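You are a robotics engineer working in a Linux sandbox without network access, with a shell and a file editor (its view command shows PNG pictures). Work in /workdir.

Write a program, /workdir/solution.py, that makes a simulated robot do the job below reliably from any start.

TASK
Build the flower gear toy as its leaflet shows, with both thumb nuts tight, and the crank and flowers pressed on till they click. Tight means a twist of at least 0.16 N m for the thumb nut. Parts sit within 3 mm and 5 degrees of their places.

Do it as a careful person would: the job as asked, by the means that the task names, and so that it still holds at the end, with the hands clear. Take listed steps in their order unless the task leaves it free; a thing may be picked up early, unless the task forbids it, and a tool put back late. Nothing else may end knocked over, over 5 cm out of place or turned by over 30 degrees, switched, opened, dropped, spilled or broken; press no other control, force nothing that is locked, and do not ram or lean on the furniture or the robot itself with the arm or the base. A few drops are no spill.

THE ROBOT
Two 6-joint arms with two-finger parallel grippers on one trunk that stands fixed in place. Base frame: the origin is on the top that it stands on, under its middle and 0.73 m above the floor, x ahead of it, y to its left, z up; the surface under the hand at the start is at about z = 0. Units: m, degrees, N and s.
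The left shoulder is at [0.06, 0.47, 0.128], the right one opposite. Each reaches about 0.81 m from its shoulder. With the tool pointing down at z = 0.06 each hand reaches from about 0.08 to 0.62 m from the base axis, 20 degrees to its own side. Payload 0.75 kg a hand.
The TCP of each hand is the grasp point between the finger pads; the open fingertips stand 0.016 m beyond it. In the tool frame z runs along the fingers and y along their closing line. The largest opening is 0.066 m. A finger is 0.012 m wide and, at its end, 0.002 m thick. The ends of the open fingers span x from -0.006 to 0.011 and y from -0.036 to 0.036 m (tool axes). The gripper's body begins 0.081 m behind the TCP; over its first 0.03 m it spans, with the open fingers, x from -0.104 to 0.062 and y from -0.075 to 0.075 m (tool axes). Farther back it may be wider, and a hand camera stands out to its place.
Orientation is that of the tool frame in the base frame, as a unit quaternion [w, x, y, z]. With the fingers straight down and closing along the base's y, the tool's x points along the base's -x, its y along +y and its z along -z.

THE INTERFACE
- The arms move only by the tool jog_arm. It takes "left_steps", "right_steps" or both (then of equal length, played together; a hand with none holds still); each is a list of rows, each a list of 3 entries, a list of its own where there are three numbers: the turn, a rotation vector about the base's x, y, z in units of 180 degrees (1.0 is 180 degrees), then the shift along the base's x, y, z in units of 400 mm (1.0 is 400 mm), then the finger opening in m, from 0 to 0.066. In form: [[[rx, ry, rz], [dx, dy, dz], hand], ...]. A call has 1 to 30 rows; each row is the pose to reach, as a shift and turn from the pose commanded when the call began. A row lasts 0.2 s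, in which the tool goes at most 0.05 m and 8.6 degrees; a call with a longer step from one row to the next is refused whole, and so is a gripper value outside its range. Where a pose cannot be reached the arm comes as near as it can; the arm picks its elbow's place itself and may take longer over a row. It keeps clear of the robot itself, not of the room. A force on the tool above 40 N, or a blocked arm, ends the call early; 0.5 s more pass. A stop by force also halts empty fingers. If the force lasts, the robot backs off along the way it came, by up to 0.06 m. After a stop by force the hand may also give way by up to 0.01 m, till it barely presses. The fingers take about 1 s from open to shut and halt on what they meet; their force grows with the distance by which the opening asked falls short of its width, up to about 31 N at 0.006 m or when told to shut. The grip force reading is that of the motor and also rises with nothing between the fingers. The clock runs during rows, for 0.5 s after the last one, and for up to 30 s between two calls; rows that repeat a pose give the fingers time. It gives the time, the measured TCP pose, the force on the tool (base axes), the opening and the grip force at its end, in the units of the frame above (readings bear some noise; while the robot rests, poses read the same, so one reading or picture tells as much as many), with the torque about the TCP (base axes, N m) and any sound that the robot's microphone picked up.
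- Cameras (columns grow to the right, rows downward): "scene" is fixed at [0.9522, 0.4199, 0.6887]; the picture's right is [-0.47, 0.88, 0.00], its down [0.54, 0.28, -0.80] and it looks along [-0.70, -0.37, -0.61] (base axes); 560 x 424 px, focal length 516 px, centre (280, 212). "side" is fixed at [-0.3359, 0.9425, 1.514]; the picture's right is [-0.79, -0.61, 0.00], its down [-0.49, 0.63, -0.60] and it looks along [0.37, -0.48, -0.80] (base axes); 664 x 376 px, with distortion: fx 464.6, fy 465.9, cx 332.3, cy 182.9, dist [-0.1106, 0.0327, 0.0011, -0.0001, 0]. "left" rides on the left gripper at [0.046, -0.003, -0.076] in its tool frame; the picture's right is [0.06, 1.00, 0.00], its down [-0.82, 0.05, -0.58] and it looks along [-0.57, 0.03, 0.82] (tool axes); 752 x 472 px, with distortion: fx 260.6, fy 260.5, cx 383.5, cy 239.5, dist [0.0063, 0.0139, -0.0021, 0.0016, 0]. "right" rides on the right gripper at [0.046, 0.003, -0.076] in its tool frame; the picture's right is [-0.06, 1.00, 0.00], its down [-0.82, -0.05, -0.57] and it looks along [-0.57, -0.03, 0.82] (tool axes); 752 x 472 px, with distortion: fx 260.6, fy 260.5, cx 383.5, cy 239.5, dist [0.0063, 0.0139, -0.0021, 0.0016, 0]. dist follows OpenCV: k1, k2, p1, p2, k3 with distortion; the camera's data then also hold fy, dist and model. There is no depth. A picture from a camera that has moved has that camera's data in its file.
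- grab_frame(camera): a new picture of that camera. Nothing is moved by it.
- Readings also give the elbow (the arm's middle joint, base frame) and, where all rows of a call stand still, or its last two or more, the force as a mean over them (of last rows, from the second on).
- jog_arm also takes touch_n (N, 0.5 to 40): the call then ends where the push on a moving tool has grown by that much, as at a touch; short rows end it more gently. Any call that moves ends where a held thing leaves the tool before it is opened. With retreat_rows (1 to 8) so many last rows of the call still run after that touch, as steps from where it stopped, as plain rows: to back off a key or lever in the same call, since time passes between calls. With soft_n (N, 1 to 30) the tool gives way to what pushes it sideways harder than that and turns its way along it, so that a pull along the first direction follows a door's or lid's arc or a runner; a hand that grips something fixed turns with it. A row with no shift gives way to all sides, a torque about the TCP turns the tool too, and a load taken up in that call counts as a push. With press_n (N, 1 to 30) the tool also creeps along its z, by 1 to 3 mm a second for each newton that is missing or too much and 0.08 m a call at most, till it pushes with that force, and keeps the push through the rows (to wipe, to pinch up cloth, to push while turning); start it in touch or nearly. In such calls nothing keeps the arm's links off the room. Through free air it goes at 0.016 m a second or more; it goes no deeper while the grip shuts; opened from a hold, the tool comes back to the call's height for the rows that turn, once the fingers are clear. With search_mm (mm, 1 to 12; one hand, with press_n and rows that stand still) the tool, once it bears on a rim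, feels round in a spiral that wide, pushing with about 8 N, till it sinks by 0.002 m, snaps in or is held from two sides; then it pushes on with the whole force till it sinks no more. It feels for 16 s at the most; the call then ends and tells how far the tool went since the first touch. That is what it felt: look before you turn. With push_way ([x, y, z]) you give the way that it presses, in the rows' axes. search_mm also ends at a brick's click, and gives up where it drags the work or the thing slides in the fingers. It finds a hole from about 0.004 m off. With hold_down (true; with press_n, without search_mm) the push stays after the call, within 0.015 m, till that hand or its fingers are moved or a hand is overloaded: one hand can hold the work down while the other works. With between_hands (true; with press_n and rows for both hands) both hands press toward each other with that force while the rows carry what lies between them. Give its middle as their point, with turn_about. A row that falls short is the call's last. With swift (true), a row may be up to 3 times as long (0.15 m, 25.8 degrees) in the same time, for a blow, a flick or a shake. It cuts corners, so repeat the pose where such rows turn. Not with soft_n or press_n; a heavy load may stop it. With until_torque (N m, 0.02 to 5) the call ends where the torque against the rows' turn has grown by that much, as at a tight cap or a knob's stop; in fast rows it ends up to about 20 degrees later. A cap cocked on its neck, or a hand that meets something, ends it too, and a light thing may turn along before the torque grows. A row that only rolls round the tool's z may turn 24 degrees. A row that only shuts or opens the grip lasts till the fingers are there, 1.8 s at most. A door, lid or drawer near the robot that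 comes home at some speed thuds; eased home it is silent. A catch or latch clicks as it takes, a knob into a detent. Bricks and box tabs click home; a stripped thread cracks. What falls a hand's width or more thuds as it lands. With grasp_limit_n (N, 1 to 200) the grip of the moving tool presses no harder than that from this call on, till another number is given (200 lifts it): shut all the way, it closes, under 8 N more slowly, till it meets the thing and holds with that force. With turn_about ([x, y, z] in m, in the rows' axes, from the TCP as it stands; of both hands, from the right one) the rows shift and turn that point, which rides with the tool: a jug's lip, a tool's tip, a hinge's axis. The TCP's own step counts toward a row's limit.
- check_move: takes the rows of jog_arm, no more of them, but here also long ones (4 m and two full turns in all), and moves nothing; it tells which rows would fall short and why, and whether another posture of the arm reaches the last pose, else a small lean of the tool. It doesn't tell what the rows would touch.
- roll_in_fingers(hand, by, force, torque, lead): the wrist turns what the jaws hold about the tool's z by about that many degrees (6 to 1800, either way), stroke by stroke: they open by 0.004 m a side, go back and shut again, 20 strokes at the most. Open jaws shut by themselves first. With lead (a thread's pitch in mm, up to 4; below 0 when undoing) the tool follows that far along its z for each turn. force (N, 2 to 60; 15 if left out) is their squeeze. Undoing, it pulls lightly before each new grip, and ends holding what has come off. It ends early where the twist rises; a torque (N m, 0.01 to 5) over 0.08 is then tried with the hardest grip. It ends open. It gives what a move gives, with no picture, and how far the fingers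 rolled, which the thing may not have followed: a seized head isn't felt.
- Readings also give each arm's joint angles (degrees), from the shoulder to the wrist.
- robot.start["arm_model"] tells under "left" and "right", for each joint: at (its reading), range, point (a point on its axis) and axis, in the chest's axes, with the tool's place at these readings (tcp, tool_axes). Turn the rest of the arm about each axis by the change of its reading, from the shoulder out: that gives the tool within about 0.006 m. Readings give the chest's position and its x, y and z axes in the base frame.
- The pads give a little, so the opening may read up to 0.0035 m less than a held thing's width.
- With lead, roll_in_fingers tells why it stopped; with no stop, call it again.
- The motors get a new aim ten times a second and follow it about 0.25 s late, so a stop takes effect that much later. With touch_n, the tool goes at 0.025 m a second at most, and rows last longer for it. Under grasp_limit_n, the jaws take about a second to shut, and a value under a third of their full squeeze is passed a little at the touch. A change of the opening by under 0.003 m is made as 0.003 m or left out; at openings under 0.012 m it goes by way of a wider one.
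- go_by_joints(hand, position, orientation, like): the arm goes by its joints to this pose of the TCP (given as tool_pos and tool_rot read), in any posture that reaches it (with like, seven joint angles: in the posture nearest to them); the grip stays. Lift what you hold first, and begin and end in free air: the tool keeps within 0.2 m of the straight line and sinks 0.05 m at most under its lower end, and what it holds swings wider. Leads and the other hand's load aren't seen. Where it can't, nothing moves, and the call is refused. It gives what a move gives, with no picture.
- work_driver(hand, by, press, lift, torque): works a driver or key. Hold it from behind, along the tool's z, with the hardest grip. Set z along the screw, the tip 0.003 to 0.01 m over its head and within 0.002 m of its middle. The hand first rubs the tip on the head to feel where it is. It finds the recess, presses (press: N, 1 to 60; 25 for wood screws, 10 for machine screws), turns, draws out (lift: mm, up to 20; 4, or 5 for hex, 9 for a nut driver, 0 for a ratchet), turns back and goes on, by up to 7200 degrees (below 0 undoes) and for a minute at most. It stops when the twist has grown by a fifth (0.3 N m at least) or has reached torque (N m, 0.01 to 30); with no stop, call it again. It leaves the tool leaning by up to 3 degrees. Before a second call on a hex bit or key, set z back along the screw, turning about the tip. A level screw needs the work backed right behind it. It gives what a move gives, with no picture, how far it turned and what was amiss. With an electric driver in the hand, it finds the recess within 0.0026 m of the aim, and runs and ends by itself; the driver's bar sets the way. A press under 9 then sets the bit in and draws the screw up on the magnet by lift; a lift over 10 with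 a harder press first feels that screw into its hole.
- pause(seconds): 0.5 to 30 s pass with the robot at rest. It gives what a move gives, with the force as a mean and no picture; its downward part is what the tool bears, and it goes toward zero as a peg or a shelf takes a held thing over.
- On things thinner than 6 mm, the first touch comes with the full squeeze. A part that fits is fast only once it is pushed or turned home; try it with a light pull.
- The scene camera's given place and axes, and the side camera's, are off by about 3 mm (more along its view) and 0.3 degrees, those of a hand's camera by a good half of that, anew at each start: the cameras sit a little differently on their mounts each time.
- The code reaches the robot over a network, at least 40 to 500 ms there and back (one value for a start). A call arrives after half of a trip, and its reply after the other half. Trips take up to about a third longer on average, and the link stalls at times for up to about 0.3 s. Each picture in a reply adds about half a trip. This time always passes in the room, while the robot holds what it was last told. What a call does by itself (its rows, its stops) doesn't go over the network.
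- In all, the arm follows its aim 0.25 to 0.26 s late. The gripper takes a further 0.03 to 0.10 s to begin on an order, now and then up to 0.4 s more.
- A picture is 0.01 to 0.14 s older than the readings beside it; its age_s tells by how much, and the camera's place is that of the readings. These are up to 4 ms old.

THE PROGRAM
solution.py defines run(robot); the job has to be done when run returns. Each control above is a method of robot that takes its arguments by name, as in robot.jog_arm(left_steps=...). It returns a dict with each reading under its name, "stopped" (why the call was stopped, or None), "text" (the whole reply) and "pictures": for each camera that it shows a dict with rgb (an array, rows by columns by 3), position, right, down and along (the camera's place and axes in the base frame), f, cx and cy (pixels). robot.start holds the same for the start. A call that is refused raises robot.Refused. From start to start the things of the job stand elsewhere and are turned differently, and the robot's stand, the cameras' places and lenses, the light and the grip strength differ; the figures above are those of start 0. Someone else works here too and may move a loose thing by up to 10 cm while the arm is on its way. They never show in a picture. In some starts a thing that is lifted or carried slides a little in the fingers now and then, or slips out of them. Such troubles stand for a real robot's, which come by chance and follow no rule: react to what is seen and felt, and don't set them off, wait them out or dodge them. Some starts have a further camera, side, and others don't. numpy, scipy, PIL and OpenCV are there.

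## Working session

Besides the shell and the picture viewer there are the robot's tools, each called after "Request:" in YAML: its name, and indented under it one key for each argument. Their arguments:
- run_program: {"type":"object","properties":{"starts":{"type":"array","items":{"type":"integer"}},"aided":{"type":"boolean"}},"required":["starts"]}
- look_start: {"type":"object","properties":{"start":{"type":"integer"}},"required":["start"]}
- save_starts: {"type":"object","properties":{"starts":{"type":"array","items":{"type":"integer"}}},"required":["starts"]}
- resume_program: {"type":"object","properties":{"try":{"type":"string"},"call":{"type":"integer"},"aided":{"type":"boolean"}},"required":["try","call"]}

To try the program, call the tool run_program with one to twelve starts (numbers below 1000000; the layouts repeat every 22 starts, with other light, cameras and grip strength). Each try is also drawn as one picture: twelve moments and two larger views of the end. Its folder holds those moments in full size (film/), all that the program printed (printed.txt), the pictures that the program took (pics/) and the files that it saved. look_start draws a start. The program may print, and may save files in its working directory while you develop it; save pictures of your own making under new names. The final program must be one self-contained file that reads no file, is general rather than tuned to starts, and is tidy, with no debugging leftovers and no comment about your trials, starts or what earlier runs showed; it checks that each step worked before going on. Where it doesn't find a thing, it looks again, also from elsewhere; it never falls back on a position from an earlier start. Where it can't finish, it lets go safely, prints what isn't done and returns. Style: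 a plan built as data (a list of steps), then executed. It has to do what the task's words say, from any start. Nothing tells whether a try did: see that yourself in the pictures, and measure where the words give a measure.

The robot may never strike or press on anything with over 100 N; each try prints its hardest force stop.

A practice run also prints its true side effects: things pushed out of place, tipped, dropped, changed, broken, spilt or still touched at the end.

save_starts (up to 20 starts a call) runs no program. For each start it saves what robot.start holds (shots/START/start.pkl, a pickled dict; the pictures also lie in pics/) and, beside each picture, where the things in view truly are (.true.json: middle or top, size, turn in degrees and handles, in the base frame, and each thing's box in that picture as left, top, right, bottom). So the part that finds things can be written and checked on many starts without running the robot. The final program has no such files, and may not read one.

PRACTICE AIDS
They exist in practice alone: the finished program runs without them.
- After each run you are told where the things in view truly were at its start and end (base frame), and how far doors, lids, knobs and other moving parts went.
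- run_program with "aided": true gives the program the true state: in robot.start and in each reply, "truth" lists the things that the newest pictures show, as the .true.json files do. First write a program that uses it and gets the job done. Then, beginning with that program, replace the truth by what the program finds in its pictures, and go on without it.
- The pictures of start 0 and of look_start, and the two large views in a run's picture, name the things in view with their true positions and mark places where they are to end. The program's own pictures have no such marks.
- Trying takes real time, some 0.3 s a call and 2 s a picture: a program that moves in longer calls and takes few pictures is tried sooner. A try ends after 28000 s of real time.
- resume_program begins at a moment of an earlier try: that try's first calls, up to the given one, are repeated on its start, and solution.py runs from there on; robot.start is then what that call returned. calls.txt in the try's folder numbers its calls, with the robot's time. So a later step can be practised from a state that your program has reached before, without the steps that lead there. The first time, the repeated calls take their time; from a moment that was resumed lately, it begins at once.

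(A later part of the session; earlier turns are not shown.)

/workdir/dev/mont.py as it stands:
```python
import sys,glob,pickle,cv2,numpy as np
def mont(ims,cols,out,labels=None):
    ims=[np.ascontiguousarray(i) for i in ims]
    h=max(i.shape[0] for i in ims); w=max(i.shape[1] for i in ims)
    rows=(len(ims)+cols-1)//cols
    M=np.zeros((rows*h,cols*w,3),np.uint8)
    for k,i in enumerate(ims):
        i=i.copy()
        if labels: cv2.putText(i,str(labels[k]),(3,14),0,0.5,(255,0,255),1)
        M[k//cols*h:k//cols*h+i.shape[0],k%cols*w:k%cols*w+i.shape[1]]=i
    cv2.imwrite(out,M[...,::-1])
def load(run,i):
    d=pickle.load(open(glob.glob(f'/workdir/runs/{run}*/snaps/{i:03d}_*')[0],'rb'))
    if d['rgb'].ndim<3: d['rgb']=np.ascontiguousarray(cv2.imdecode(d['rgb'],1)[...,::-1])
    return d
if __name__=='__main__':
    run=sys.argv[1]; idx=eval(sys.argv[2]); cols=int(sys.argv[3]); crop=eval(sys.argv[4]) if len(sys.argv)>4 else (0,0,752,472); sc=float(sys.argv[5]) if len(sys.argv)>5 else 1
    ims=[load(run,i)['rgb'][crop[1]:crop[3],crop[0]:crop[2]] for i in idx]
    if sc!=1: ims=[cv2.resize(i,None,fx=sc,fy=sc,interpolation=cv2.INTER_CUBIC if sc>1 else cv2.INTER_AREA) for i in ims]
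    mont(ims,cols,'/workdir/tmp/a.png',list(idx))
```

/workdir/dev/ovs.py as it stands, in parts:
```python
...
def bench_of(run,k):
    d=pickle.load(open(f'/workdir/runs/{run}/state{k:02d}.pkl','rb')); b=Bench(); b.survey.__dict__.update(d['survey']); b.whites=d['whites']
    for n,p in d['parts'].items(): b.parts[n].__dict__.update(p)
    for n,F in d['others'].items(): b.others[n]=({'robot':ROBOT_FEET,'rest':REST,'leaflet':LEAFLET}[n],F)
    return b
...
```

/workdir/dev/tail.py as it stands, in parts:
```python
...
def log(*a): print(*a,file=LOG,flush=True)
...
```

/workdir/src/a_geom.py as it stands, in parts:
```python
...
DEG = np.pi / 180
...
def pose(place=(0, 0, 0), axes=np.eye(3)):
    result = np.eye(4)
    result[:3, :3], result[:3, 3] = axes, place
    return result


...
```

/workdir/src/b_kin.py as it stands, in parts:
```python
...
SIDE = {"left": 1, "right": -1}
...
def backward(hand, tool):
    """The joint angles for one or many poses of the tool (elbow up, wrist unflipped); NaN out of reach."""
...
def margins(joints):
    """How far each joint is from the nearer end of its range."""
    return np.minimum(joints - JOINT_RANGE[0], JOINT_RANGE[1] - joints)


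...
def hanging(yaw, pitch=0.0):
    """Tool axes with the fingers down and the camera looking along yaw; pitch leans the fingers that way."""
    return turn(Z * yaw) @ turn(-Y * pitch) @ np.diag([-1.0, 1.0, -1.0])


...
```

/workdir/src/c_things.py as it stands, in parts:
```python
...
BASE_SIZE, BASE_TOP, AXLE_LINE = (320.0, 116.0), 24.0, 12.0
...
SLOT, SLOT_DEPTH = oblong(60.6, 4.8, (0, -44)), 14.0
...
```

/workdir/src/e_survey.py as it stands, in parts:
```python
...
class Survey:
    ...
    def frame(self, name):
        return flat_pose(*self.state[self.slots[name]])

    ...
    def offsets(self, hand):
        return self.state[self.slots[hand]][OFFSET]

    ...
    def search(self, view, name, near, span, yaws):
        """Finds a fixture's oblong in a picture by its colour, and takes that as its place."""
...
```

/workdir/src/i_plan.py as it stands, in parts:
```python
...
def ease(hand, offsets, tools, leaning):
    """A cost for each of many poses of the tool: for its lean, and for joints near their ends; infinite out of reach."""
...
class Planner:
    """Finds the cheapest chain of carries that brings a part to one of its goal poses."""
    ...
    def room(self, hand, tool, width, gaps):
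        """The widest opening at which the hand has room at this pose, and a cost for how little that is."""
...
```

```bash
cd /workdir; grep -E "^spot" runs/033_start70/log.txt | cut -c1-120;  awk '/STEP 12 /,0' runs/033_start70/log.txt | grep -v "^  look" | grep -v -E "stroke|  nut " | head -40 | cut -c1-170; echo ======; awk '/STEP 19 /,0' runs/033_start55/log.txt | grep -v "^  look" | head -10| cut -c1-170
```

```text
spot [374. 338.  20.] 0.67 red gear (array([378.47, 351.33,  34.31]), 0)
spot [ 370. -242.   20.] 0.71 red flower (array([ 368.14, -240.57,   27.35]), 1)
spot [386. 278.  30.] 0.63 pink gear (array([386.91, 276.59,  34.29]), 0)
spot [ 434. -294.   20.] 0.58 pink flower (array([ 432.74, -294.5 ,   14.9 ]), 67)
spot [282. 198.  20.] 0.68 green gear (array([283.74, 190.7 ,  34.15]), 0)
spot [ 286. -442.   30.] 0.70 crank (array([ 289.42, -451.79,   25.35]), 92)
spot [398. 166.  20.] 0.71 blue gear (array([402.5 , 177.09,  34.09]), 0)
spot [ 186. -418.   10.] 0.67 blue flower (array([ 187.98, -422.59,   15.21]), 65)
spot [274. 350.  20.] 0.67 yellow gear (array([276.26, 350.72,  34.66]), 0)
spot [ 378. -514.   10.] 0.67 yellow flower (array([ 374.06, -517.99,   10.93]), 179)
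spot [ 274. -330.   30.] 0.73 left nut (array([ 274.24, -328.86,   23.85]), 1)
spot [ 246. -202.   10.] 0.57 right nut (array([ 247.1 , -201.67,   13.69]), 138)
spot [ 246. -198.   20.] 0.66 left nut (array([ 247.09, -201.58,    6.95]), 179)
STEP 12 fit_nut ['right'] call 243 t 420.6 real 568 cpu 39
  plan 4.1 1 legs, checks 2
 leg right hold 27.0 from [ 274.64 -328.12   17.35] tilt1 yaw40 to [ 291.86 -166.83   44.4 ] tilt0 yaw0 (40.0, 35.0)
  before 0.69 [-0.15  0.11  0.11  0.43  0.73  0.56]
  grasp [ 1.17 -0.23 -0.15  0.09 -0.08  0.08] width 25.1 27.0
  held 0.76 [-0.97  0.12 -0.76 -0.18  0.72  2.92]
  held 0.77 [ 0.04  0.01 -0.04  0.03  0.17  0.4 ]
  peck [-0. -0.] [-0.71  0.25  9.59  0.06  0.08  0.41] [-6.1, -8.1, 16.2]
  held 0.77 [-0.06 -0.08 -0.29 -0.    1.35  1.18]
  peck [ 0.3 -0. ] [-0.07 -0.61  7.32 -0.11  0.12 -0.12] [0.3, 0.0, 16.2]
  first turn 7.318600010209757 4.422570114986584 157.50941941193838
   >> 308 jog_arm stopped in row 17 (right hand): the torque grew by the amount asked; the commanded pose is now the measured one
   twists [0.   0.03 0.16 0.32 0.31] -42.95131136354946
STEP 13 fit_nut ['left'] call 318 t 551.1 real 805 cpu 41
  plan 20.6 3 legs, checks 123
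 leg right hold 27.0 from [ 247.46 -205.35   18.54] tilt18 yaw72 to [146.75 184.37  13.52] tilt40 yaw60 (40.0, 35.0)
  before 0.30 [-0.19 -0.77  0.01 -1.57  1.33  2.98]
TROUBLE fit_nut ('left',) call 320 the left nut is not where it was 
spot [ 246. -198.   20.] 0.66 left nut (array([ 247.09, -201.58,    6.95]), 179)
TROUBLE fit_nut ('left',) call 339 the left nut cannot be grasped 
TROUBLE fit_nut ('left',) call 357 the left nut cannot be grasped 
TROUBLE fit_nut ('left',) call 375 the left nut cannot be grasped 
TROUBLE fit_nut ('left',) call 393 the left nut cannot be grasped 
TROUBLE fit_nut ('left',) call 411 the left nut cannot be grasped 
TROUBLE fit_nut ('left',) call 429 the left nut cannot be grasped 
GAVE UP
END call 432 real 976 cpu 80 MB 201
======
STEP 19 fit_sign [] call 545 t 1032.3 real 1501 cpu 50
TROUBLE fit_sign () call 545 the sign cannot be grasped 
TROUBLE fit_sign () call 564 the sign cannot be grasped 
TROUBLE fit_sign () call 582 the sign cannot be grasped 
TROUBLE fit_sign () call 600 the sign cannot be grasped 
TROUBLE fit_sign () call 618 the sign cannot be grasped 
  base again {'base': False, 'gear board': True}
TROUBLE fit_sign () call 636 the sign cannot be grasped 
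TROUBLE fit_sign () call 654 the sign cannot be grasped 
GAVE UP
```

```bash
cd /workdir/dev; grep -h "grasp" ../runs/03[13]*/log.txt | grep " 6.0$" | awk '{print $(NF-1)}' | sort | uniq -c | tr '\n' ';'; python3 mont.py 033_start66 "[38,39,40,43,46,48,50,53,54]" 3 "(280,120,490,330)" 2.2
```

```text
     10 4.4;     15 4.5;     19 4.6;      6 4.7;     18 4.8;      2 5.0;
```

View /workdir/tmp/a.png

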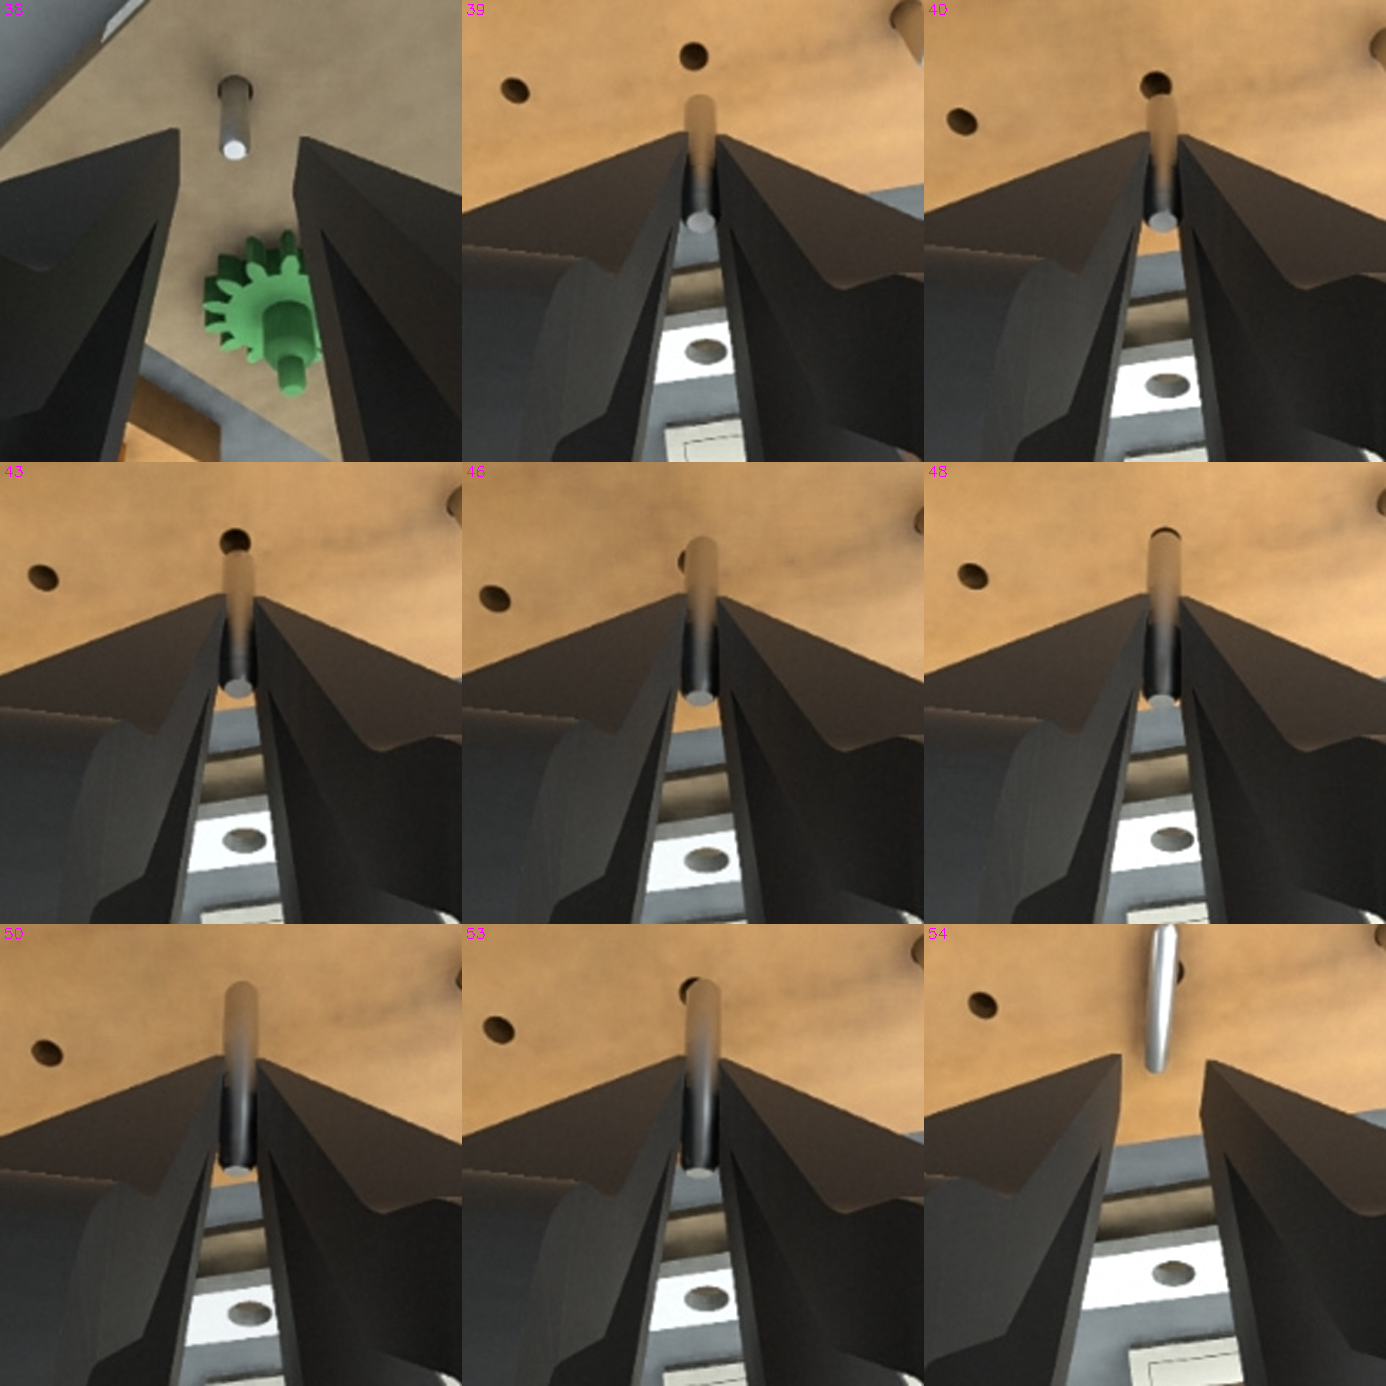

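```bash
cd /workdir/dev; cat mont.py; python3 - <<'E'
from mont import load
d=load('033_start66',40)
for t in d['truth']:
    if 'axle' in t['name'] or 'base' in t['name']: print(t)
E
ls; ls ../runs/033_start66
```

```text
import sys,glob,pickle,cv2,numpy as np
def mont(ims,cols,out,labels=None):
    ims=[np.ascontiguousarray(i) for i in ims]
    h=max(i.shape[0] for i in ims); w=max(i.shape[1] for i in ims)
    rows=(len(ims)+cols-1)//cols
    M=np.zeros((rows*h,cols*w,3),np.uint8)
    for k,i in enumerate(ims):
        i=i.copy()
        if labels: cv2.putText(i,str(labels[k]),(3,14),0,0.5,(255,0,255),1)
        M[k//cols*h:k//cols*h+i.shape[0],k%cols*w:k%cols*w+i.shape[1]]=i
    cv2.imwrite(out,M[...,::-1])
def load(run,i):
    d=pickle.load(open(glob.glob(f'/workdir/runs/{run}*/snaps/{i:03d}_*')[0],'rb'))
    if d['rgb'].ndim<3: d['rgb']=np.ascontiguousarray(cv2.imdecode(d['rgb'],1)[...,::-1])
    return d
if __name__=='__main__':
    run=sys.argv[1]; idx=eval(sys.argv[2]); cols=int(sys.argv[3]); crop=eval(sys.argv[4]) if len(sys.argv)>4 else (0,0,752,472); sc=float(sys.argv[5]) if len(sys.argv)>5 else 1
    ims=[load(run,i)['rgb'][crop[1]:crop[3],crop[0]:crop[2]] for i in idx]
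    if sc!=1: ims=[cv2.resize(i,None,fx=sc,fy=sc,interpolation=cv2.INTER_CUBIC if sc>1 else cv2.INTER_AREA) for i in ims]
    mont(ims,cols,'/workdir/tmp/a.png',list(idx))
{'name': 'gear toy base', 'centre': [0.283, -0.021, 0.027], 'size': [0.32, 0.116, 0.054], 'yaw': -92.0, 'tilt': 0, 'foot_top_z': [0.0, 0.055]}
{'name': 'steel axle', 'centre': [0.299, 0.073, 0.027], 'size': [0.006, 0.006, 0.034], 'yaw': -78.0, 'tilt': 0, 'foot_top_z': [0.01, 0.044]}
{'name': 'steel axle', 'centre': [0.297, 0.021, 0.027], 'size': [0.006, 0.006, 0.034], 'yaw': -62.0, 'tilt': 0, 'foot_top_z': [0.01, 0.044]}
{'name': 'steel axle', 'centre': [0.295, -0.027, 0.027], 'size': [0.006, 0.006, 0.034], 'yaw': -62.0, 'tilt': 0, 'foot_top_z': [0.01, 0.044]}
{'name': 'steel axle', 'centre': [0.292, -0.072, 0.052], 'size': [0.006, 0.006, 0.034], 'yaw': -62.0, 'tilt': 1, 'foot_top_z': [0.035, 0.069]}
{'name': 'steel axle', 'centre': [0.224, 0.211, 0.022], 'size': [0.006, 0.006, 0.034], 'yaw': -90.0, 'tilt': 0, 'foot_top_z': [0.005, 0.039]}
__pycache__
build.py
colstat.py
crops.py
ed.py
exp1.py
exp2.py
exp3.py
exp4.py
exp5.py
exp_common.py
exp_data.py
find1.py
find2.py
fit2.py
fitdims.py
fitdims_min.py
fric.py
geo0.py
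hyp.py
leaf.py
lib0.py
mont.py
off.py
ov.py
ovs.py
pegs.py
play.py
rec.py
showparts.py
sim0.py
slides.py
stats.py
stiff.py
t1.py
t_axle.py
t_fit.py
t_leaf.py
t_mask.py
t_nut.py
t_nuts.py
t_plan.py
tail.py
torq.py
calls.txt
film
film.png
log.pkl
log.txt
pics
printed.txt
snaps
solution.py
state00.pkl
state01.pkl
state02.pkl
state03.pkl
state04.pkl
state05.pkl
state06.pkl
state07.pkl
state20.pkl
state99.pkl
```

```bash
cd /workdir/dev; cat > t_axle2.py <<'E'
import re,glob,sys,pickle
from mont import load
for d in sorted(glob.glob('/workdir/runs/03[13]_*')):
    run=d.split('/')[-1]
    for blk in open(d+'/log.txt').read().split('STEP ')[1:]:
        if 'fit_axle' not in blk.split('\n')[0]: continue
        leg=re.search(r'tilt(\d+) yaw(-?\d+) to .* tilt(\d+)',blk); g=re.search(r'grasp \[(.*?)\]',blk).group(1).split()[:3]
        after=blk[blk.index('grasp'):]
        idx=[int(i) for i in re.findall(r'look (\d+)',after)][:-1]
        out=[]
        for i in idx:
            t=[t for t in load(run,i)['truth'] if t['name']=='steel axle' and t['centre'][2]>0.04]
            out.append(t[0]['tilt'] if t else None)
        if len(idx)>2 or max(o or 0 for o in out)>1 or int(leg.group(1))>3: print(run,blk[:2],'tool tilt',leg.group(1),'grasp',g,'true tilts',out)
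E
python3 t_axle2.py; python3 stats.py 033; cat t_axle.py | head -30
```

```text
031_start44 4  tool tilt 9 grasp ['-0.22', '-0.45', '0.28'] true tilts [1, 1]
031_start44 5  tool tilt 19 grasp ['1.', '0.1', '0.65'] true tilts [0, 1]
031_start45 4  tool tilt 9 grasp ['0.63', '0.02', '0.04'] true tilts [0, 1]
031_start45 5  tool tilt 19 grasp ['1.43', '-0.09', '1.06'] true tilts [0, 0]
031_start48 4  tool tilt 9 grasp ['0.26', '-0.55', '1.01'] true tilts [0, 0]
031_start48 5  tool tilt 19 grasp ['-0.26', '0.45', '0.23'] true tilts [0, 0, 1]
031_start49 2  tool tilt 0 grasp ['0.45', '0.02', '0.69'] true tilts [0, 0, 1, 1]
031_start49 4  tool tilt 9 grasp ['0.69', '-0.46', '-0.13'] true tilts [0, 0]
031_start49 5  tool tilt 19 grasp ['1.04', '0.63', '-0.06'] true tilts [0, 0]
031_start50 5  tool tilt 19 grasp ['0.27', '0.13', '-0.4'] true tilts [0, 0]
033_start51 4  tool tilt 9 grasp ['0.55', '-0.02', '0.43'] true tilts [0, 0]
033_start51 5  tool tilt 19 grasp ['0.23', '0.08', '-0.11'] true tilts [0, 0]
033_start52 2  tool tilt 0 grasp ['-0.03', '-0.25', '-0.05'] true tilts [0, 0, None, None]
033_start52 4  tool tilt 9 grasp ['0.23', '-0.37', '-0.53'] true tilts [0, 0]
033_start52 5  tool tilt 19 grasp ['0.18', '-0.13', '-0.17'] true tilts [0, 1, 1]
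033_start53 4  tool tilt 9 grasp ['-0.29', '0.36', '0.65'] true tilts [0, 1]
033_start53 5  tool tilt 19 grasp ['0.42', '0.23', '0.75'] true tilts [0, 0, 1, 0]
033_start54 3  tool tilt 0 grasp ['1.03', '-0.77', '1.21'] true tilts [0, 0, None, None]
033_start54 4  tool tilt 9 grasp ['1.02', '0.42', '0.96'] true tilts [0, 0]
033_start54 5  tool tilt 19 grasp ['1.09', '-0.59', '0.77'] true tilts [0, 0]
033_start55 1  tool tilt 0 grasp ['0.14', '0.24', '0.56'] true tilts [0, 0, None, None]
033_start55 3  tool tilt 0 grasp ['0.74', '-0.23', '0.81'] true tilts [0, 0, 1, None, None]
033_start55 4  tool tilt 9 grasp ['0.76', '0.38', '0.81'] true tilts [0, 0]
033_start55 5  tool tilt 19 grasp ['1.39', '-1.36', '1.25'] true tilts [0, 0]
033_start56 4  tool tilt 9 grasp ['1.36', '-0.2', '1.01'] true tilts [0, 0]
033_start56 5  tool tilt 19 grasp ['0.78', '-0.37', '-0.37'] true tilts [0, 1]
033_start66 4  tool tilt 9 grasp ['1.68', '0.66', '-0.63'] true tilts [1, 1, 3, 4, 4, 10, 10, 13, 14, 16, 21, 25, 25, 26, 26]
033_start66 5  tool tilt 19 grasp ['1.57', '-0.5', '0.14'] true tilts [0, 0, 1]
033_start70 1  tool tilt 0 grasp ['1.12', '-1.14', '0.12'] true tilts [0, 0, 1]
033_start70 4  tool tilt 9 grasp ['0.06', '-1.64', '-0.03'] true tilts [0, 0]
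033_start70 5  tool tilt 19 grasp ['1.42', '0.4', '0.19'] true tilts [0, 0]
fit_axle pecks {1: 34, 2: 4, 3: 1, 14: 1} legs {1: 40}
   downs {1: 39, 4: 1} z -2.1..4.0
   seated agr 0.26..0.69 min [-0.9 -1.1 -1.2 -2.7 -1.1 -0.3] max [0.7 1.7 0.7 2.2 1.  0.5]
fit_gear pecks {1: 22, 2: 5, 3: 3, 7: 1, 11: 2, 14: 2, 16: 1, 17: 1} legs {1: 31, 2: 4, 3: 1, 7: 1}
   downs {1: 36, 28: 1} z 0.1..6.0
   seated agr 0.07..0.71 min [-1.1 -0.7 -2.  -2.6 -2.4 -1.8] max [1.2 0.8 1.7 1.2 1.4 2.4]
   held agr 0.51..0.72 min [-1.8 -0.4 -1.4 -0.8 -1.9 -4.6] max [0.9 0.4 3.8 1.8 1.8 3.7]
fit_strip pecks {1: 7} legs {1: 7}
   downs {1: 7} z 0.5..1.0
   seated agr 0.89..0.91 min [-0.9 -1.3  0.7 -0.1 -0.6 -0.1] max [ 0.3 -0.5  1.2 -0.  -0.   0.1]
   held agr 0.86..0.90 min [-1.4 -0.1 -2.9 -0.  -0.4 -0.2] max [0.1 0.  0.  0.4 0.1 0. ]
fit_nut pecks {1: 7, 2: 3, 3: 2, 4: 1} legs {1: 10, 2: 3}
   held agr 0.56..0.82 min [-1.8 -0.1 -1.4 -0.4 -3.7 -5. ] max [0.3 0.1 0.3 0.2 3.  4.2]
flower pecks {1: 9, 2: 5, 3: 4, 4: 4, 5: 2} legs {1: 19, 2: 3, 3: 2}
   seated agr 0.67..0.80 min [-1.  -3.3 -0.5 -0.4 -1.3 -1. ] max [0.8 0.2 1.1 1.3 0.8 1.6]
   held agr 0.24..0.74 min [-2.7 -0.3 -1.2 -1.9 -1.8 -2.2] max [ 1.4  0.3  1.6  2.1  1.  11.8]
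crank pecks {1: 2, 2: 4} legs {3: 1, 1: 2, 2: 2, 7: 1}
   seated agr 0.64..0.72 min [ 0.3 -0.9  0.5 -0.4 -1.3  0.1] max [ 1.3  1.   1.5  0.2 -0.6  1.6]
   held agr 0.48..0.78 min [-1.6 -0.8 -2.7 -0.8 -0.9 -3. ] max [0.7 1.5 2.8 1.  4.3 1.5]
fit_sign pecks {1: 3, 2: 1, 5: 1} legs {1: 5}
   downs {1: 5} z -0.8..-0.4
   seated agr 0.64..0.82 min [ 0.  -0.5 -3.8 -0.2 -0.7 -0.2] max [ 0.7  1.3 -1.1  0.8  0.6  0.2]
import sys,pickle; sys.path.insert(0,'/workdir/src')
from k_job import *
from mont import load,mont
np.set_printoptions(precision=2,suppress=True,linewidth=200)
def view_of(run,i,state):
    d=load(run,i); S=Survey(); S.__dict__.update(pickle.load(open(f'/workdir/runs/{state}.pkl','rb'))['survey'])
    v=View(d['cam'],d,None,d['read'][d['cam']+'_width']*1000); v.pose=S.tool(d['cam'],read_joints(d['read'],d['cam']))@S.mount(d['cam']); 
    tool=v.pose@inverse(S.mount(d['cam'])); S.hide_fingers(v); return v,tool
if __name__=='__main__':
  ims=[]
  for run,idx,st in (('017_start2',[0,1,2,3,5,6,8,9,10,11,12,13,14,15],'014_start2/state01'),('014_start5',[30,31,34,37,38,52,53,54,57,61],'014_start5/state01')):
    for i in idx:
        v,tool=view_of(run,i,st)
        if v.width>10: continue
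        g=[g for g in grips_of(AXLE) if abs(g.tool[2,2]+np.cos((0 if i<47 else 10 if i<56 else 20)*DEG))<1e-3 and g.tool[0,2]**2+g.tool[1,2]**2<1e-6 or False]
        pitch=(0 if i<47 else 10 if i<56 else 20)*DEG
        axes=hanging(-np.pi/2,pitch); gt=pose(np.array((0,0,24))-axes@(PAD-5*Z),axes); F0=tool@inverse(gt); about=tool@pose(PAD-4*Z)
        res=[]
        for sw in np.arange(-16,33,4):
            F=about@pose(axes=turn(Y*sw*DEG))@inverse(about)@F0
            F=refine(AXLE.shape,F,[v],2.5,(),belief(F,about,np.r_[0.4,0.3,0.6,1*DEG,3*DEG,1*DEG]))
            res.append((agreement(AXLE.shape,F,[v]),sw,F))
        a,sw,F=max(res,key=lambda r:r[0]); t=twist_between(inverse(tool)@F0,inverse(tool)@F)
        print(run,i,'%.2f'%a,sw,t*[1,1,1,1/DEG,1/DEG,1/DEG],np.array([r[0] for r in res]))
        im=cv2.resize(v.rgb[130:270,326:446],None,fx=3,fy=3,interpolation=cv2.INTER_CUBIC); e,p=part_edges(v,AXLE.shape,F,2)
        for q,o in zip(v.pixels(placed(F,p)),e.open):
            cv2.circle(im,tuple(np.round((q-[326,130]+0.5)*3-0.5).astype(int)),1,(0,255,0) if o else (255,0,0),-1)
        ims.append(im)
  mont(ims[::2],6,'/workdir/tmp/a.png')
```

```bash
cd /workdir/dev; cat > pecks.py <<'E'
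import re,glob,sys
least=int(sys.argv[1])
for d in sorted(sum((glob.glob(f'/workdir/runs/{r}*') for r in sys.argv[2:]),[])):
    for blk in open(d+'/log.txt').read().split('STEP ')[1:]:
        if blk.count('  peck')>=least and 'sign' not in blk[:20] and 'GAVE' not in blk and 'axle' not in blk[:20]:
            print(d[-11:],blk.split('\n')[0][:44],[l for l in blk.split('\n') if l.startswith(' leg')][-1][4:].split('from')[0],re.findall(r'to .*\] (tilt\d+ yaw-?\d+)',blk)[-1])
            P=re.findall(r'peck \[(.*?)\] \[(.*?)\]',blk); L=re.findall(r'look (\d+).*\n.*held.*\n  peck',blk)
            print('    looks',L[0],L[-1],' '.join('(%.1f,%.1f,%.0f)'%tuple(map(float,p[1].split()[:3])) for p in P))
E
python3 pecks.py 6 031 033
```

```text
031_start45 20 fit_cap ['crank', 'green'] call 490 t 101  right hold 11.0  tilt45 yaw5
    looks 131 148 (0.7,-0.3,7) (-1.6,0.2,7) (0.0,0.2,7) (-0.1,0.1,7) (-0.9,-1.1,7) (0.6,1.6,7) (-0.2,-0.6,7) (2.0,0.1,7) (-0.1,0.2,7) (0.9,-1.7,7) (-1.2,1.7,7) (0.8,1.8,7) (0.7,-0.1,8) (-0.5,-1.6,1)
031_start47 19 fit_cap ['pink flower', 'pink'] call 560   right hold 33.4  tilt39 yaw28
    looks 152 158 (0.1,0.8,7) (-0.5,0.4,7) (0.3,0.6,7) (0.1,-0.5,7) (0.2,-1.0,7) (-1.4,-0.2,7) (0.1,-0.9,0)
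031_start50 7 fit_gear ['blue'] call 150 t 287.7 real 28  left hold 14.0  tilt0 yaw12
    looks 52 60 (-0.7,-0.3,20) (0.7,-1.4,20) (0.3,-0.3,20) (0.3,0.8,20) (-0.1,-0.8,20) (-0.9,1.1,20) (1.2,1.1,20) (-1.0,0.2,20) (-0.3,1.0,10)
031_start50 9 fit_gear ['yellow'] call 204 t 390.0 real   left hold 14.0  tilt0 yaw-13
    looks 68 78 (0.6,-0.6,20) (-0.0,-0.6,20) (-0.3,-0.4,21) (0.2,0.5,21) (-0.3,1.1,21) (-1.8,0.4,21) (-0.3,0.6,21) (2.8,0.2,21) (-0.6,0.2,21) (2.2,-0.6,20) (-0.9,0.9,14)
031_start50 17 fit_cap ['red flower', 'red'] call 476 t   right hold 30.5  tilt0 yaw19
    looks 128 134 (-0.3,-2.6,8) (0.2,-1.7,8) (0.2,-1.1,8) (0.9,-0.8,8) (1.1,-0.1,8) (0.1,-0.7,8) (-1.0,-0.9,1)
033_start51 10 fit_gear ['pink'] call 239 t 452.3 real 5  left hold 14.0  tilt19 yaw-49
    looks 82 95 (1.3,-1.5,22) (1.2,-0.3,21) (2.0,-2.3,21) (0.5,-2.0,21) (-1.1,0.7,21) (-0.9,0.3,22) (-0.1,-0.8,21) (-0.4,0.9,22) (1.0,0.8,21) (-0.5,0.0,21) (0.1,-1.8,21) (-2.9,-0.9,21) (-0.1,-0.2,21) (-0.7,3.5,16)
033_start52 10 fit_gear ['pink'] call 213 t 417.3 real 5  left hold 14.0  tilt19 yaw-56
    looks 85 116 (-0.3,-2.4,21) (0.1,0.1,21) (-0.2,-2.3,21) (0.7,-0.3,21) (0.8,0.7,21) (-1.7,-1.2,21) (-0.7,0.7,22) (-0.1,-0.8,21) (-0.3,2.1,22) (-1.0,-1.1,22) (1.8,0.2,21) (-1.9,1.8,22) (-3.4,0.6,22) (-0.1,0.1,21) (1.1,-1.6,21) (1.9,1.8,21) (-1.6,1.4,13)
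033_start54 6 fit_gear ['red'] call 138 t 238.6 real 297  left hold 14.0  tilt0 yaw-21
    looks 50 63 (0.3,-1.2,20) (1.4,-0.9,20) (0.5,-0.6,20) (-0.1,0.1,20) (-0.7,0.7,20) (0.0,0.6,20) (-0.5,-0.0,20) (0.2,0.3,20) (-1.5,-0.9,20) (-0.2,0.7,20) (0.6,1.0,20) (2.8,1.5,20) (-0.9,1.1,20) (-1.4,1.1,11)
033_start55 10 fit_gear ['pink'] call 214 t 412.8 real 5  left hold 14.0  tilt19 yaw-50
    looks 73 83 (1.8,-1.3,21) (0.4,-2.6,21) (0.9,0.6,21) (0.1,-1.6,21) (-0.0,-0.8,21) (-0.8,1.0,21) (-0.2,-1.7,21) (-0.1,0.3,21) (0.0,-1.2,21) (-1.4,0.5,21) (-0.3,2.7,12)
033_start56 7 fit_gear ['blue'] call 162 t 285.9 real 34  left hold 14.0  tilt9 yaw-19
    looks 58 73 (0.9,-0.7,20) (0.1,-0.3,20) (1.3,-0.2,20) (-0.2,0.5,20) (-0.7,-0.3,20) (-0.9,1.2,20) (0.2,-0.1,20) (0.4,0.3,20) (0.1,-0.6,20) (-0.2,-1.4,20) (-0.6,0.8,20) (1.3,1.6,20) (-0.1,-0.1,20) (-1.7,-0.9,20) (-1.9,1.2,20) (-1.0,0.8,10)
033_start56 9 fit_gear ['yellow'] call 237 t 404.2 real   left hold 14.0  tilt0 yaw-14
    looks 81 91 (0.5,-0.3,21) (0.7,-0.6,21) (0.0,-0.3,21) (0.3,-0.2,21) (-0.3,0.3,21) (-0.4,0.4,21) (0.3,0.8,21) (-0.9,-0.6,20) (-1.2,1.0,21) (-0.0,1.3,20) (-1.4,1.2,11)
```

```bash
cd /workdir/dev; cat > bias.py <<'E'
import re,glob,sys,collections,numpy as np
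np.set_printoptions(precision=2,suppress=True,linewidth=200)
R=collections.defaultdict(list)
for d in sorted(sum((glob.glob(f'/workdir/runs/{r}*') for r in sys.argv[1:]),[])):
    for blk in open(d+'/log.txt').read().split('STEP ')[1:]:
        h=blk.split('\n')[0]
        if 'GAVE' in blk or 'peck' not in blk or 'sign' in h: continue
        k=h.split()[1]+' '+(h.split("'")[1] if 'gear' in h or 'crank' in h else '')
        tilt,yaw=map(float,re.findall(r'to .*\] tilt(\d+) yaw(-?\d+)',blk)[-1]); yaw*=np.pi/180
        last=blk[blk.rindex(' leg '):]
        P=[np.array(p.split(),float) for p in re.findall(r'peck \[.*?\] \[(.*?)\]',last)]
        D=[np.array(p.split(),float) for p in re.findall(r'(?:down|pressed) \[(.*?)\]',last)]
        H=[np.array(p.split(),float) for p in re.findall(r'held [\d.]+ \[(.*?)\]',last)]
        S=[np.array(p.split(),float) for p in re.findall(r'seated [\d.]+ \[(.*?)\]',last)]
        if not D or not S: continue
        rot=lambda v:np.array([v[0]*np.cos(yaw)+v[1]*np.sin(yaw),-v[0]*np.sin(yaw)+v[1]*np.cos(yaw),v[2]])
        R[k].append(np.r_[len(P),rot(P[-1])[:2],rot(D[-1]),np.sum(H,0)[[0,2,4]] if H else (0,0,0),rot(S[0]),np.mean([p[2] for p in P[:-1]]) if len(P)>1 else np.nan])
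print('n, hit fwd,side, down fwd,side,z, held x,z,pitch, seated fwd,side,z, miss z')
for k,v in R.items(): v=np.array(v); print('%-18s'%k,len(v),np.nanmean(v,0),'\n',' '*20,np.nanstd(v,0))
E
python3 bias.py 031 033 2>/dev/null
```

```text
n, hit fwd,side, down fwd,side,z, held x,z,pitch, seated fwd,side,z, miss z
fit_axle           70 [ 1.31 -0.35  0.19 -0.08 -0.01 -0.93  0.    0.    0.   -0.32 -0.08 -0.6  12.7 ] 
                      [1.58 0.63 0.25 1.09 0.34 0.79 0.   0.   0.   0.29 0.74 0.38 0.68]
fit_gear red       14 [ 2.07 -1.14  1.06 -0.38  0.33  0.33 -0.68 -0.18 -0.43 -0.5   0.2   0.73 19.85] 
                      [3.35 0.49 0.49 0.46 0.35 0.13 0.46 0.28 0.66 0.4  0.49 0.09 0.07]
fit_gear blue      13 [ 2.92 -0.67  0.76 -0.29  0.26  0.51 -0.47  0.01 -0.48 -0.4  -0.02  0.76 20.05] 
                      [4.32 0.52 0.51 0.57 0.49 0.29 0.52 1.23 0.7  0.38 0.28 0.13 0.09]
fit_gear green     13 [ 1.23 -1.02  0.87 -0.36  0.28  0.4  -0.62 -0.46 -0.19 -0.38  0.28  0.71 19.73] 
                      [0.42 0.54 0.56 0.46 0.37 0.17 0.54 0.44 0.35 0.38 0.38 0.11 0.14]
fit_gear yellow    13 [ 2.54 -1.18  0.81 -0.37  0.1   1.29  0.19 -0.75  0.27 -0.51 -0.06  1.41 20.6 ] 
                      [3.61 0.48 0.38 0.33 0.31 0.19 0.69 0.72 1.46 0.41 0.43 0.22 0.02]
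fit_gear pink      13 [ 3.54 -1.63  0.31 -0.44  0.03  1.39  0.55 -0.8  -0.24 -0.48 -0.03  1.22 21.  ] 
                      [3.93 0.69 0.98 0.49 0.36 0.24 0.85 0.47 0.95 0.24 0.26 0.14 0.22]
fit_strip          13 [ 1.   -0.73  0.65 -0.3   0.61  0.73 -0.48 -1.4  -0.08 -0.76  0.41  1.07   nan] 
                      [0.   0.36 0.82 0.41 0.59 0.25 0.59 0.81 0.12 0.46 0.51 0.18  nan]
fit_cap            40 [ 2.42 -0.81 -0.42 -0.76 -0.41  0.29 -0.43  0.18 -0.03 -0.49 -0.21  0.6   8.35] 
                      [1.7  0.49 0.72 0.54 0.63 0.63 0.69 0.64 0.6  0.41 0.59 0.44 0.57]
fit_cap crank      10 [ 1.8  -0.55 -0.66 -0.55 -0.66  0.77 -0.63 -0.84  0.36  0.58 -0.5   0.86  7.61] 
                      [0.6  0.94 0.95 0.94 0.95 0.52 0.53 1.06 1.48 0.48 0.68 0.35 0.33]
```

```bash
cd /workdir; awk '/STEP 18 /,/STEP 19/' runs/033_start56/log.txt | grep -v -E "before|grasp|lies|laid|held|plan" | grep -v -E "look.*'base': True.*'(flower|gear b)': True|look.*'(flower|gear b)': True.*'base': True" | head -44 | cut -c1-150; echo; awk '/STEP 10 /,/STEP 11/' runs/033_start52/log.txt | grep -v "^  look" | head -9 | cut -c1-150
```

```text
STEP 18 fit_cap ['crank', 'green'] call 620 t 1089.9 real 1600 cpu 58
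 leg right hold 11.0 from [ 306.11 -455.86   26.33] tilt6 yaw114 to [ 277.  -326.2   26.5] tilt0 yaw0 (24.0, 19.0)
  look 170 {'flower': True} 5.4
 leg right hold 11.0 from [ 274.76 -326.     24.52] tilt5 yaw-1 to [ 277.  -326.2   26.5] tilt0 yaw0 (24.0, 19.0)
 leg right hold 11.0 from [ 275.17 -325.71   23.98] tilt43 yaw-2 to [283.54  70.3   49.6 ] tilt50 yaw14 (17.0, 19.0)
  look 178 {'gear b': True} 3.3
TROUBLE fit_cap ('crank', 'green') call 651 the base is not where it was 
  look 179 {'flower': True} 6.8
  look 180 {'flower': True} 4.1
  look 182 {'flower': True} 4.6
 leg right hold 11.0 from [ 278.59 -335.28   25.64] tilt40 yaw28 to [283.72  70.17  49.6 ] tilt50 yaw14 (24.0, 19.0)
  look 189 {'flower': True} 2.8
  look 191 {'gear b': True} 1.9
TROUBLE fit_cap ('crank', 'green') call 685 the base is not where it was 
  look 192 {'flower': True} 4.5
  look 193 {'flower': True} 2.8
  look 195 {'flower': True} 3.8
 leg right hold 11.0 from [ 280.94 -332.87   25.94] tilt4 yaw28 to [ 277.  -326.2   26.5] tilt0 yaw0 (24.0, 19.0)
  look 202 {'flower': True} 2.1
 leg right hold 11.0 from [ 274.42 -325.31   23.47] tilt4 yaw177 to [ 313.69 -323.63   26.5 ] tilt0 yaw-30 (24.0, 19.0)
  look 206 {'flower': True} 2.2
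  look 207 {'flower': True} 3.6
 leg right hold 11.0 from [ 310.59 -326.1    21.72] tilt48 yaw148 to [283.77  70.15  49.6 ] tilt40 yaw14 (24.0, 19.0)
  look 208 {'flower': True} 21.9
  peck [-0. -0.] [-0.57 -0.44  0.74 -0.14 -0.36  0.22] [-0.2, -4.1, 3.0]
  pressed [-0.57 -0.44  0.74 -0.14 -0.36  0.22]
  look 211 {'gear b': True} 1.4
  seated 0.72 [ 0.3  -0.43  0.95 -0.38 -1.07  0.13]
  tip left tilt5 yaw-75 4.699940380251416 0.1171078217175958
  tips [ 0.01  0.77  0.11 -0.16 -0.15 -0.  ]
  press False [285.52  63.86  84.37] [3.9, -6.3, 14.5] 0.0
  press False [285.4   63.99  84.35] [2.0, -4.0, 15.8] 0.0
  press False [285.41  64.29  84.27] [-0.3, 0.6, 15.6] 0.0
   >> 758 jog_arm heard: snap
  press True [285.01  64.77  83.44] [0.5, 0.8, 18.5] 0.0
  tips [-0.39  1.89 -0.68  0.23  0.03 -0.01]
STEP 19 fit_sign [] call 760 t 1324.0 real 1842 cpu 73

STEP 10 fit_gear ['pink'] call 213 t 417.3 real 541 cpu 34
  plan 7.1 1 legs, checks 2
 leg left hold 14.0 from [385.39 289.6   17.43] tilt19 yaw-40 to [ 287.66 -135.12   24.  ] tilt20 yaw-56 (27.0, 22.0)
  base again {'base': True, 'gear board': True}
  before 0.61 [-0.44  1.02  0.92 -1.16 -0.6  -0.17]
  grasp [ 0.26  0.8   0.6  -0.22  0.06 -0.1 ] width 12.5 14.0
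TROUBLE fit_gear ('pink',) call 218 there is no free way to a place 
  held 0.61 [ 0.55 -0.14 -0.77  0.63 -0.07  0.1 ]
  laid at 1.5457525887942793 [-0.2, -0.5, 14.8]
```

```bash
cd /workdir/dev; cat > t_sign.py <<'E'
from ovs import *
import i_plan,k_job,h_bench
i_plan.log=print
b=bench_of('033_start55',19); part=b.parts['sign']
goal=b.survey.frame('base')@pose((*SLOT.mean(0), BASE_TOP - SLOT_DEPTH))
P=Planner(b,part,goal[None],SIDE,4.0)
print(part.frame[:3,3],goal[:3,3])
for u in (-20,0,20):
  for pitch in (-20,-10,0,10,20):
    for line in (90,-90):
        axes=hanging(line*DEG-np.pi/2,pitch*DEG); g=pose(np.array((u,0,32))-axes@(3.4,0,9),axes)
        out=[]
        for F in (part.frame,goal):
            t=F@g; out+=[round(float(ease('right',b.survey.offsets('right'),t[None],1.0)[0]),1),np.round(P.room('right',t,4.0,(4.0,2.5))[1],1)]
        print(u,pitch,line,out,np.round(margins(backward('right',part.frame@g)-b.survey.offsets('right'))/DEG))
E
python3 t_sign.py 2>&1 | cut -c1-150; python3 -c "
import cv2
a=cv2.imread('/workdir/start0/pics/000_scene.png'); b=cv2.imread('/workdir/start0/pics/000_side.png'); print(a.shape,b.shape)"; ls ../shots | head -3; ls ../shots/0 ../shots/0/pics 2>/dev/null
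```

```text
[ 221.99 -405.9     5.  ] [240.2  -23.29  10.  ]
-20 -20 90 [0.8, np.float64(inf), 1.5, np.float64(0.0)] [166.  74.  12. 141.  38.  92.]
-20 -20 -90 [0.5, np.float64(0.0), 1.0, np.float64(0.0)] [124.  78.  22. 147.  48. 131.]
-20 -10 90 [0.6, np.float64(inf), 1.5, np.float64(0.0)] [154.  73.  13. 154.  37.  72.]
-20 -10 -90 [0.2, np.float64(1.4), 0.1, np.float64(0.0)] [131.  81.  19. 154.  43. 120.]
-20 0 90 [0.6, np.float64(inf), 1.8, np.float64(0.0)] [143.  75.  16. 164.  38.  53.]
-20 0 -90 [0.2, np.float64(inf), 0.0, np.float64(0.0)] [141.  76.  16. 164.  38. 105.]
-20 10 90 [0.9, np.float64(inf), 2.2, np.float64(0.0)] [133.  80.  18. 154.  43.  37.]
-20 10 -90 [0.5, np.float64(inf), 0.1, np.float64(0.0)] [152.  74.  14. 154.  36.  86.]
-20 20 90 [1.4, np.float64(0.0), 2.8, np.float64(0.0)] [125.  80.  21. 147.  49.  26.]
-20 20 -90 [1.0, np.float64(inf), 0.5, np.float64(0.0)] [164.  74.  12. 141.  38.  66.]
0 -20 90 [0.8, np.float64(inf), 1.5, np.float64(0.0)] [167.  75.  12. 142.  40.  98.]
0 -20 -90 [0.5, np.float64(inf), 0.5, np.float64(0.0)] [128.  81.  20. 146.  48. 128.]
0 -10 90 [0.5, np.float64(inf), 1.4, np.float64(0.0)] [161.  73.  13. 154.  38.  79.]
0 -10 -90 [0.2, np.float64(inf), 0.1, np.float64(0.0)] [136.  78.  17. 153.  42. 116.]
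0 0 90 [0.6, np.float64(inf), 1.7, np.float64(0.0)] [149.  74.  14. 164.  39.  59.]
0 0 -90 [0.2, np.float64(inf), 0.0, np.float64(0.0)] [147.  74.  15. 164.  39.  99.]
0 10 90 [0.8, np.float64(inf), 2.1, np.float64(0.0)] [138.  77.  17. 153.  43.  42.]
0 10 -90 [0.5, np.float64(inf), 0.1, np.float64(0.0)] [158.  73.  13. 154.  38.  80.]
0 20 90 [1.3, np.float64(inf), 2.6, np.float64(0.0)] [130.  82.  19. 146.  48.  29.]
0 20 -90 [1.1, np.float64(inf), 0.5, np.float64(0.0)] [169.  74.  12. 142.  40.  60.]
20 -20 90 [0.7, np.float64(inf), 1.4, np.float64(0.0)] [160.  75.  12. 143.  42. 104.]
20 -20 -90 [0.5, np.float64(inf), 0.5, np.float64(0.0)] [133.  82.  18. 145.  47. 124.]
20 -10 90 [0.5, np.float64(inf), 1.3, np.float64(0.0)] [168.  73.  13. 154.  39.  85.]
20 -10 -90 [0.3, np.float64(inf), 0.1, np.float64(0.0)] [142.  76.  15. 153.  42. 111.]
20 0 90 [0.5, np.float64(inf), 1.6, np.float64(0.0)] [155.  73.  14. 164.  39.  65.]
20 0 -90 [0.3, np.float64(inf), 0.0, np.float64(0.0)] [153.  73.  14. 164.  39.  93.]
20 10 90 [0.8, np.float64(inf), 2.0, np.float64(0.0)] [144.  76.  15. 152.  42.  47.]
20 10 -90 [0.6, np.float64(inf), 0.1, np.float64(0.0)] [165.  72.  13. 154.  39.  73.]
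20 20 90 [1.3, np.float64(inf), 2.6, np.float64(0.0)] [134.  81.  17. 144.  47.  33.]
20 20 -90 [1.1, np.float64(inf), 0.5, np.float64(0.0)] [162.  75.  12. 143.  42.  54.]
(424, 560, 3) (376, 664, 3)
0
1
10
../shots/0:
pics
start.pkl

../shots/0/pics:
000_left.json
000_left.png
000_left.true.json
000_right.json
000_right.png
000_right.true.json
000_scene.json
000_scene.png
000_scene.true.json
000_side.json
000_side.png
000_side.true.json
```

```bash
cd /workdir; ls; wc -l src/*; ls runs | tail -20; cat dev/build.py
```

```text
dev
pics
runs
shots
solution.py
src
start0
tmp
      0 src/__pycache__
    178 src/a_geom.py
    115 src/b_kin.py
     91 src/c_things.py
    120 src/d_sight.py
    224 src/e_survey.py
    132 src/f_arm.py
    237 src/g_parts.py
    216 src/h_bench.py
    172 src/i_plan.py
    159 src/j_crew.py
    453 src/k_job.py
   2097 total
029_start2
030_start2
031_start44
031_start45
031_start47
031_start48
031_start49
031_start50
032_start47
032_start50
032_start51
032_start52
033_start51
033_start52
033_start53
033_start54
033_start55
033_start56
033_start66
033_start70
"""python3 dev/build.py [final | resume RUN STEP] [stop=N]"""
import sys,glob,re
args=sys.argv[1:]; final='final' in args
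imports=[]; body=[]
for f in sorted(glob.glob('/workdir/src/[a-z]_*.py')):
    lines=[]
    for l in open(f).read().split('\n'):
        if re.match(r'from [a-z]_\w+ import \*',l): continue
        if re.match(r'(import|from) ',l): imports.append(l); continue
        if final and l.rstrip().endswith('#dbg'): continue
        lines.append(l)
    body.append('\n'.join(lines).strip('\n'))
imports=list(dict.fromkeys(imports))
std=[i for i in imports if re.search(r'collections|itertools|functools|dataclasses',i)]; rest=sorted((i for i in imports if i not in std),key=lambda i:(i.startswith('from'),i))
head=open('/workdir/src/head.txt').read() if glob.glob('/workdir/src/head.txt') else ''
text=head+'\n'.join(std)+'\n\n'+'\n'.join(rest)+'\n\n'+'\n\n\n'.join(body)+'\n'
if not final:
    opts=dict(a.split('=') for a in args if '=' in a)
    text+='\nOPTS=%r\n'%opts+open('/workdir/dev/tail.py').read()
    if 'exp' in opts: text+='\n'+open('/workdir/dev/%s.py'%opts['exp']).read()
open('/workdir/solution.py','w').write(text); compile(text,'solution.py','exec'); print(len(text.split('\n')),'lines')wc: src/__pycache__: Is a directory
```

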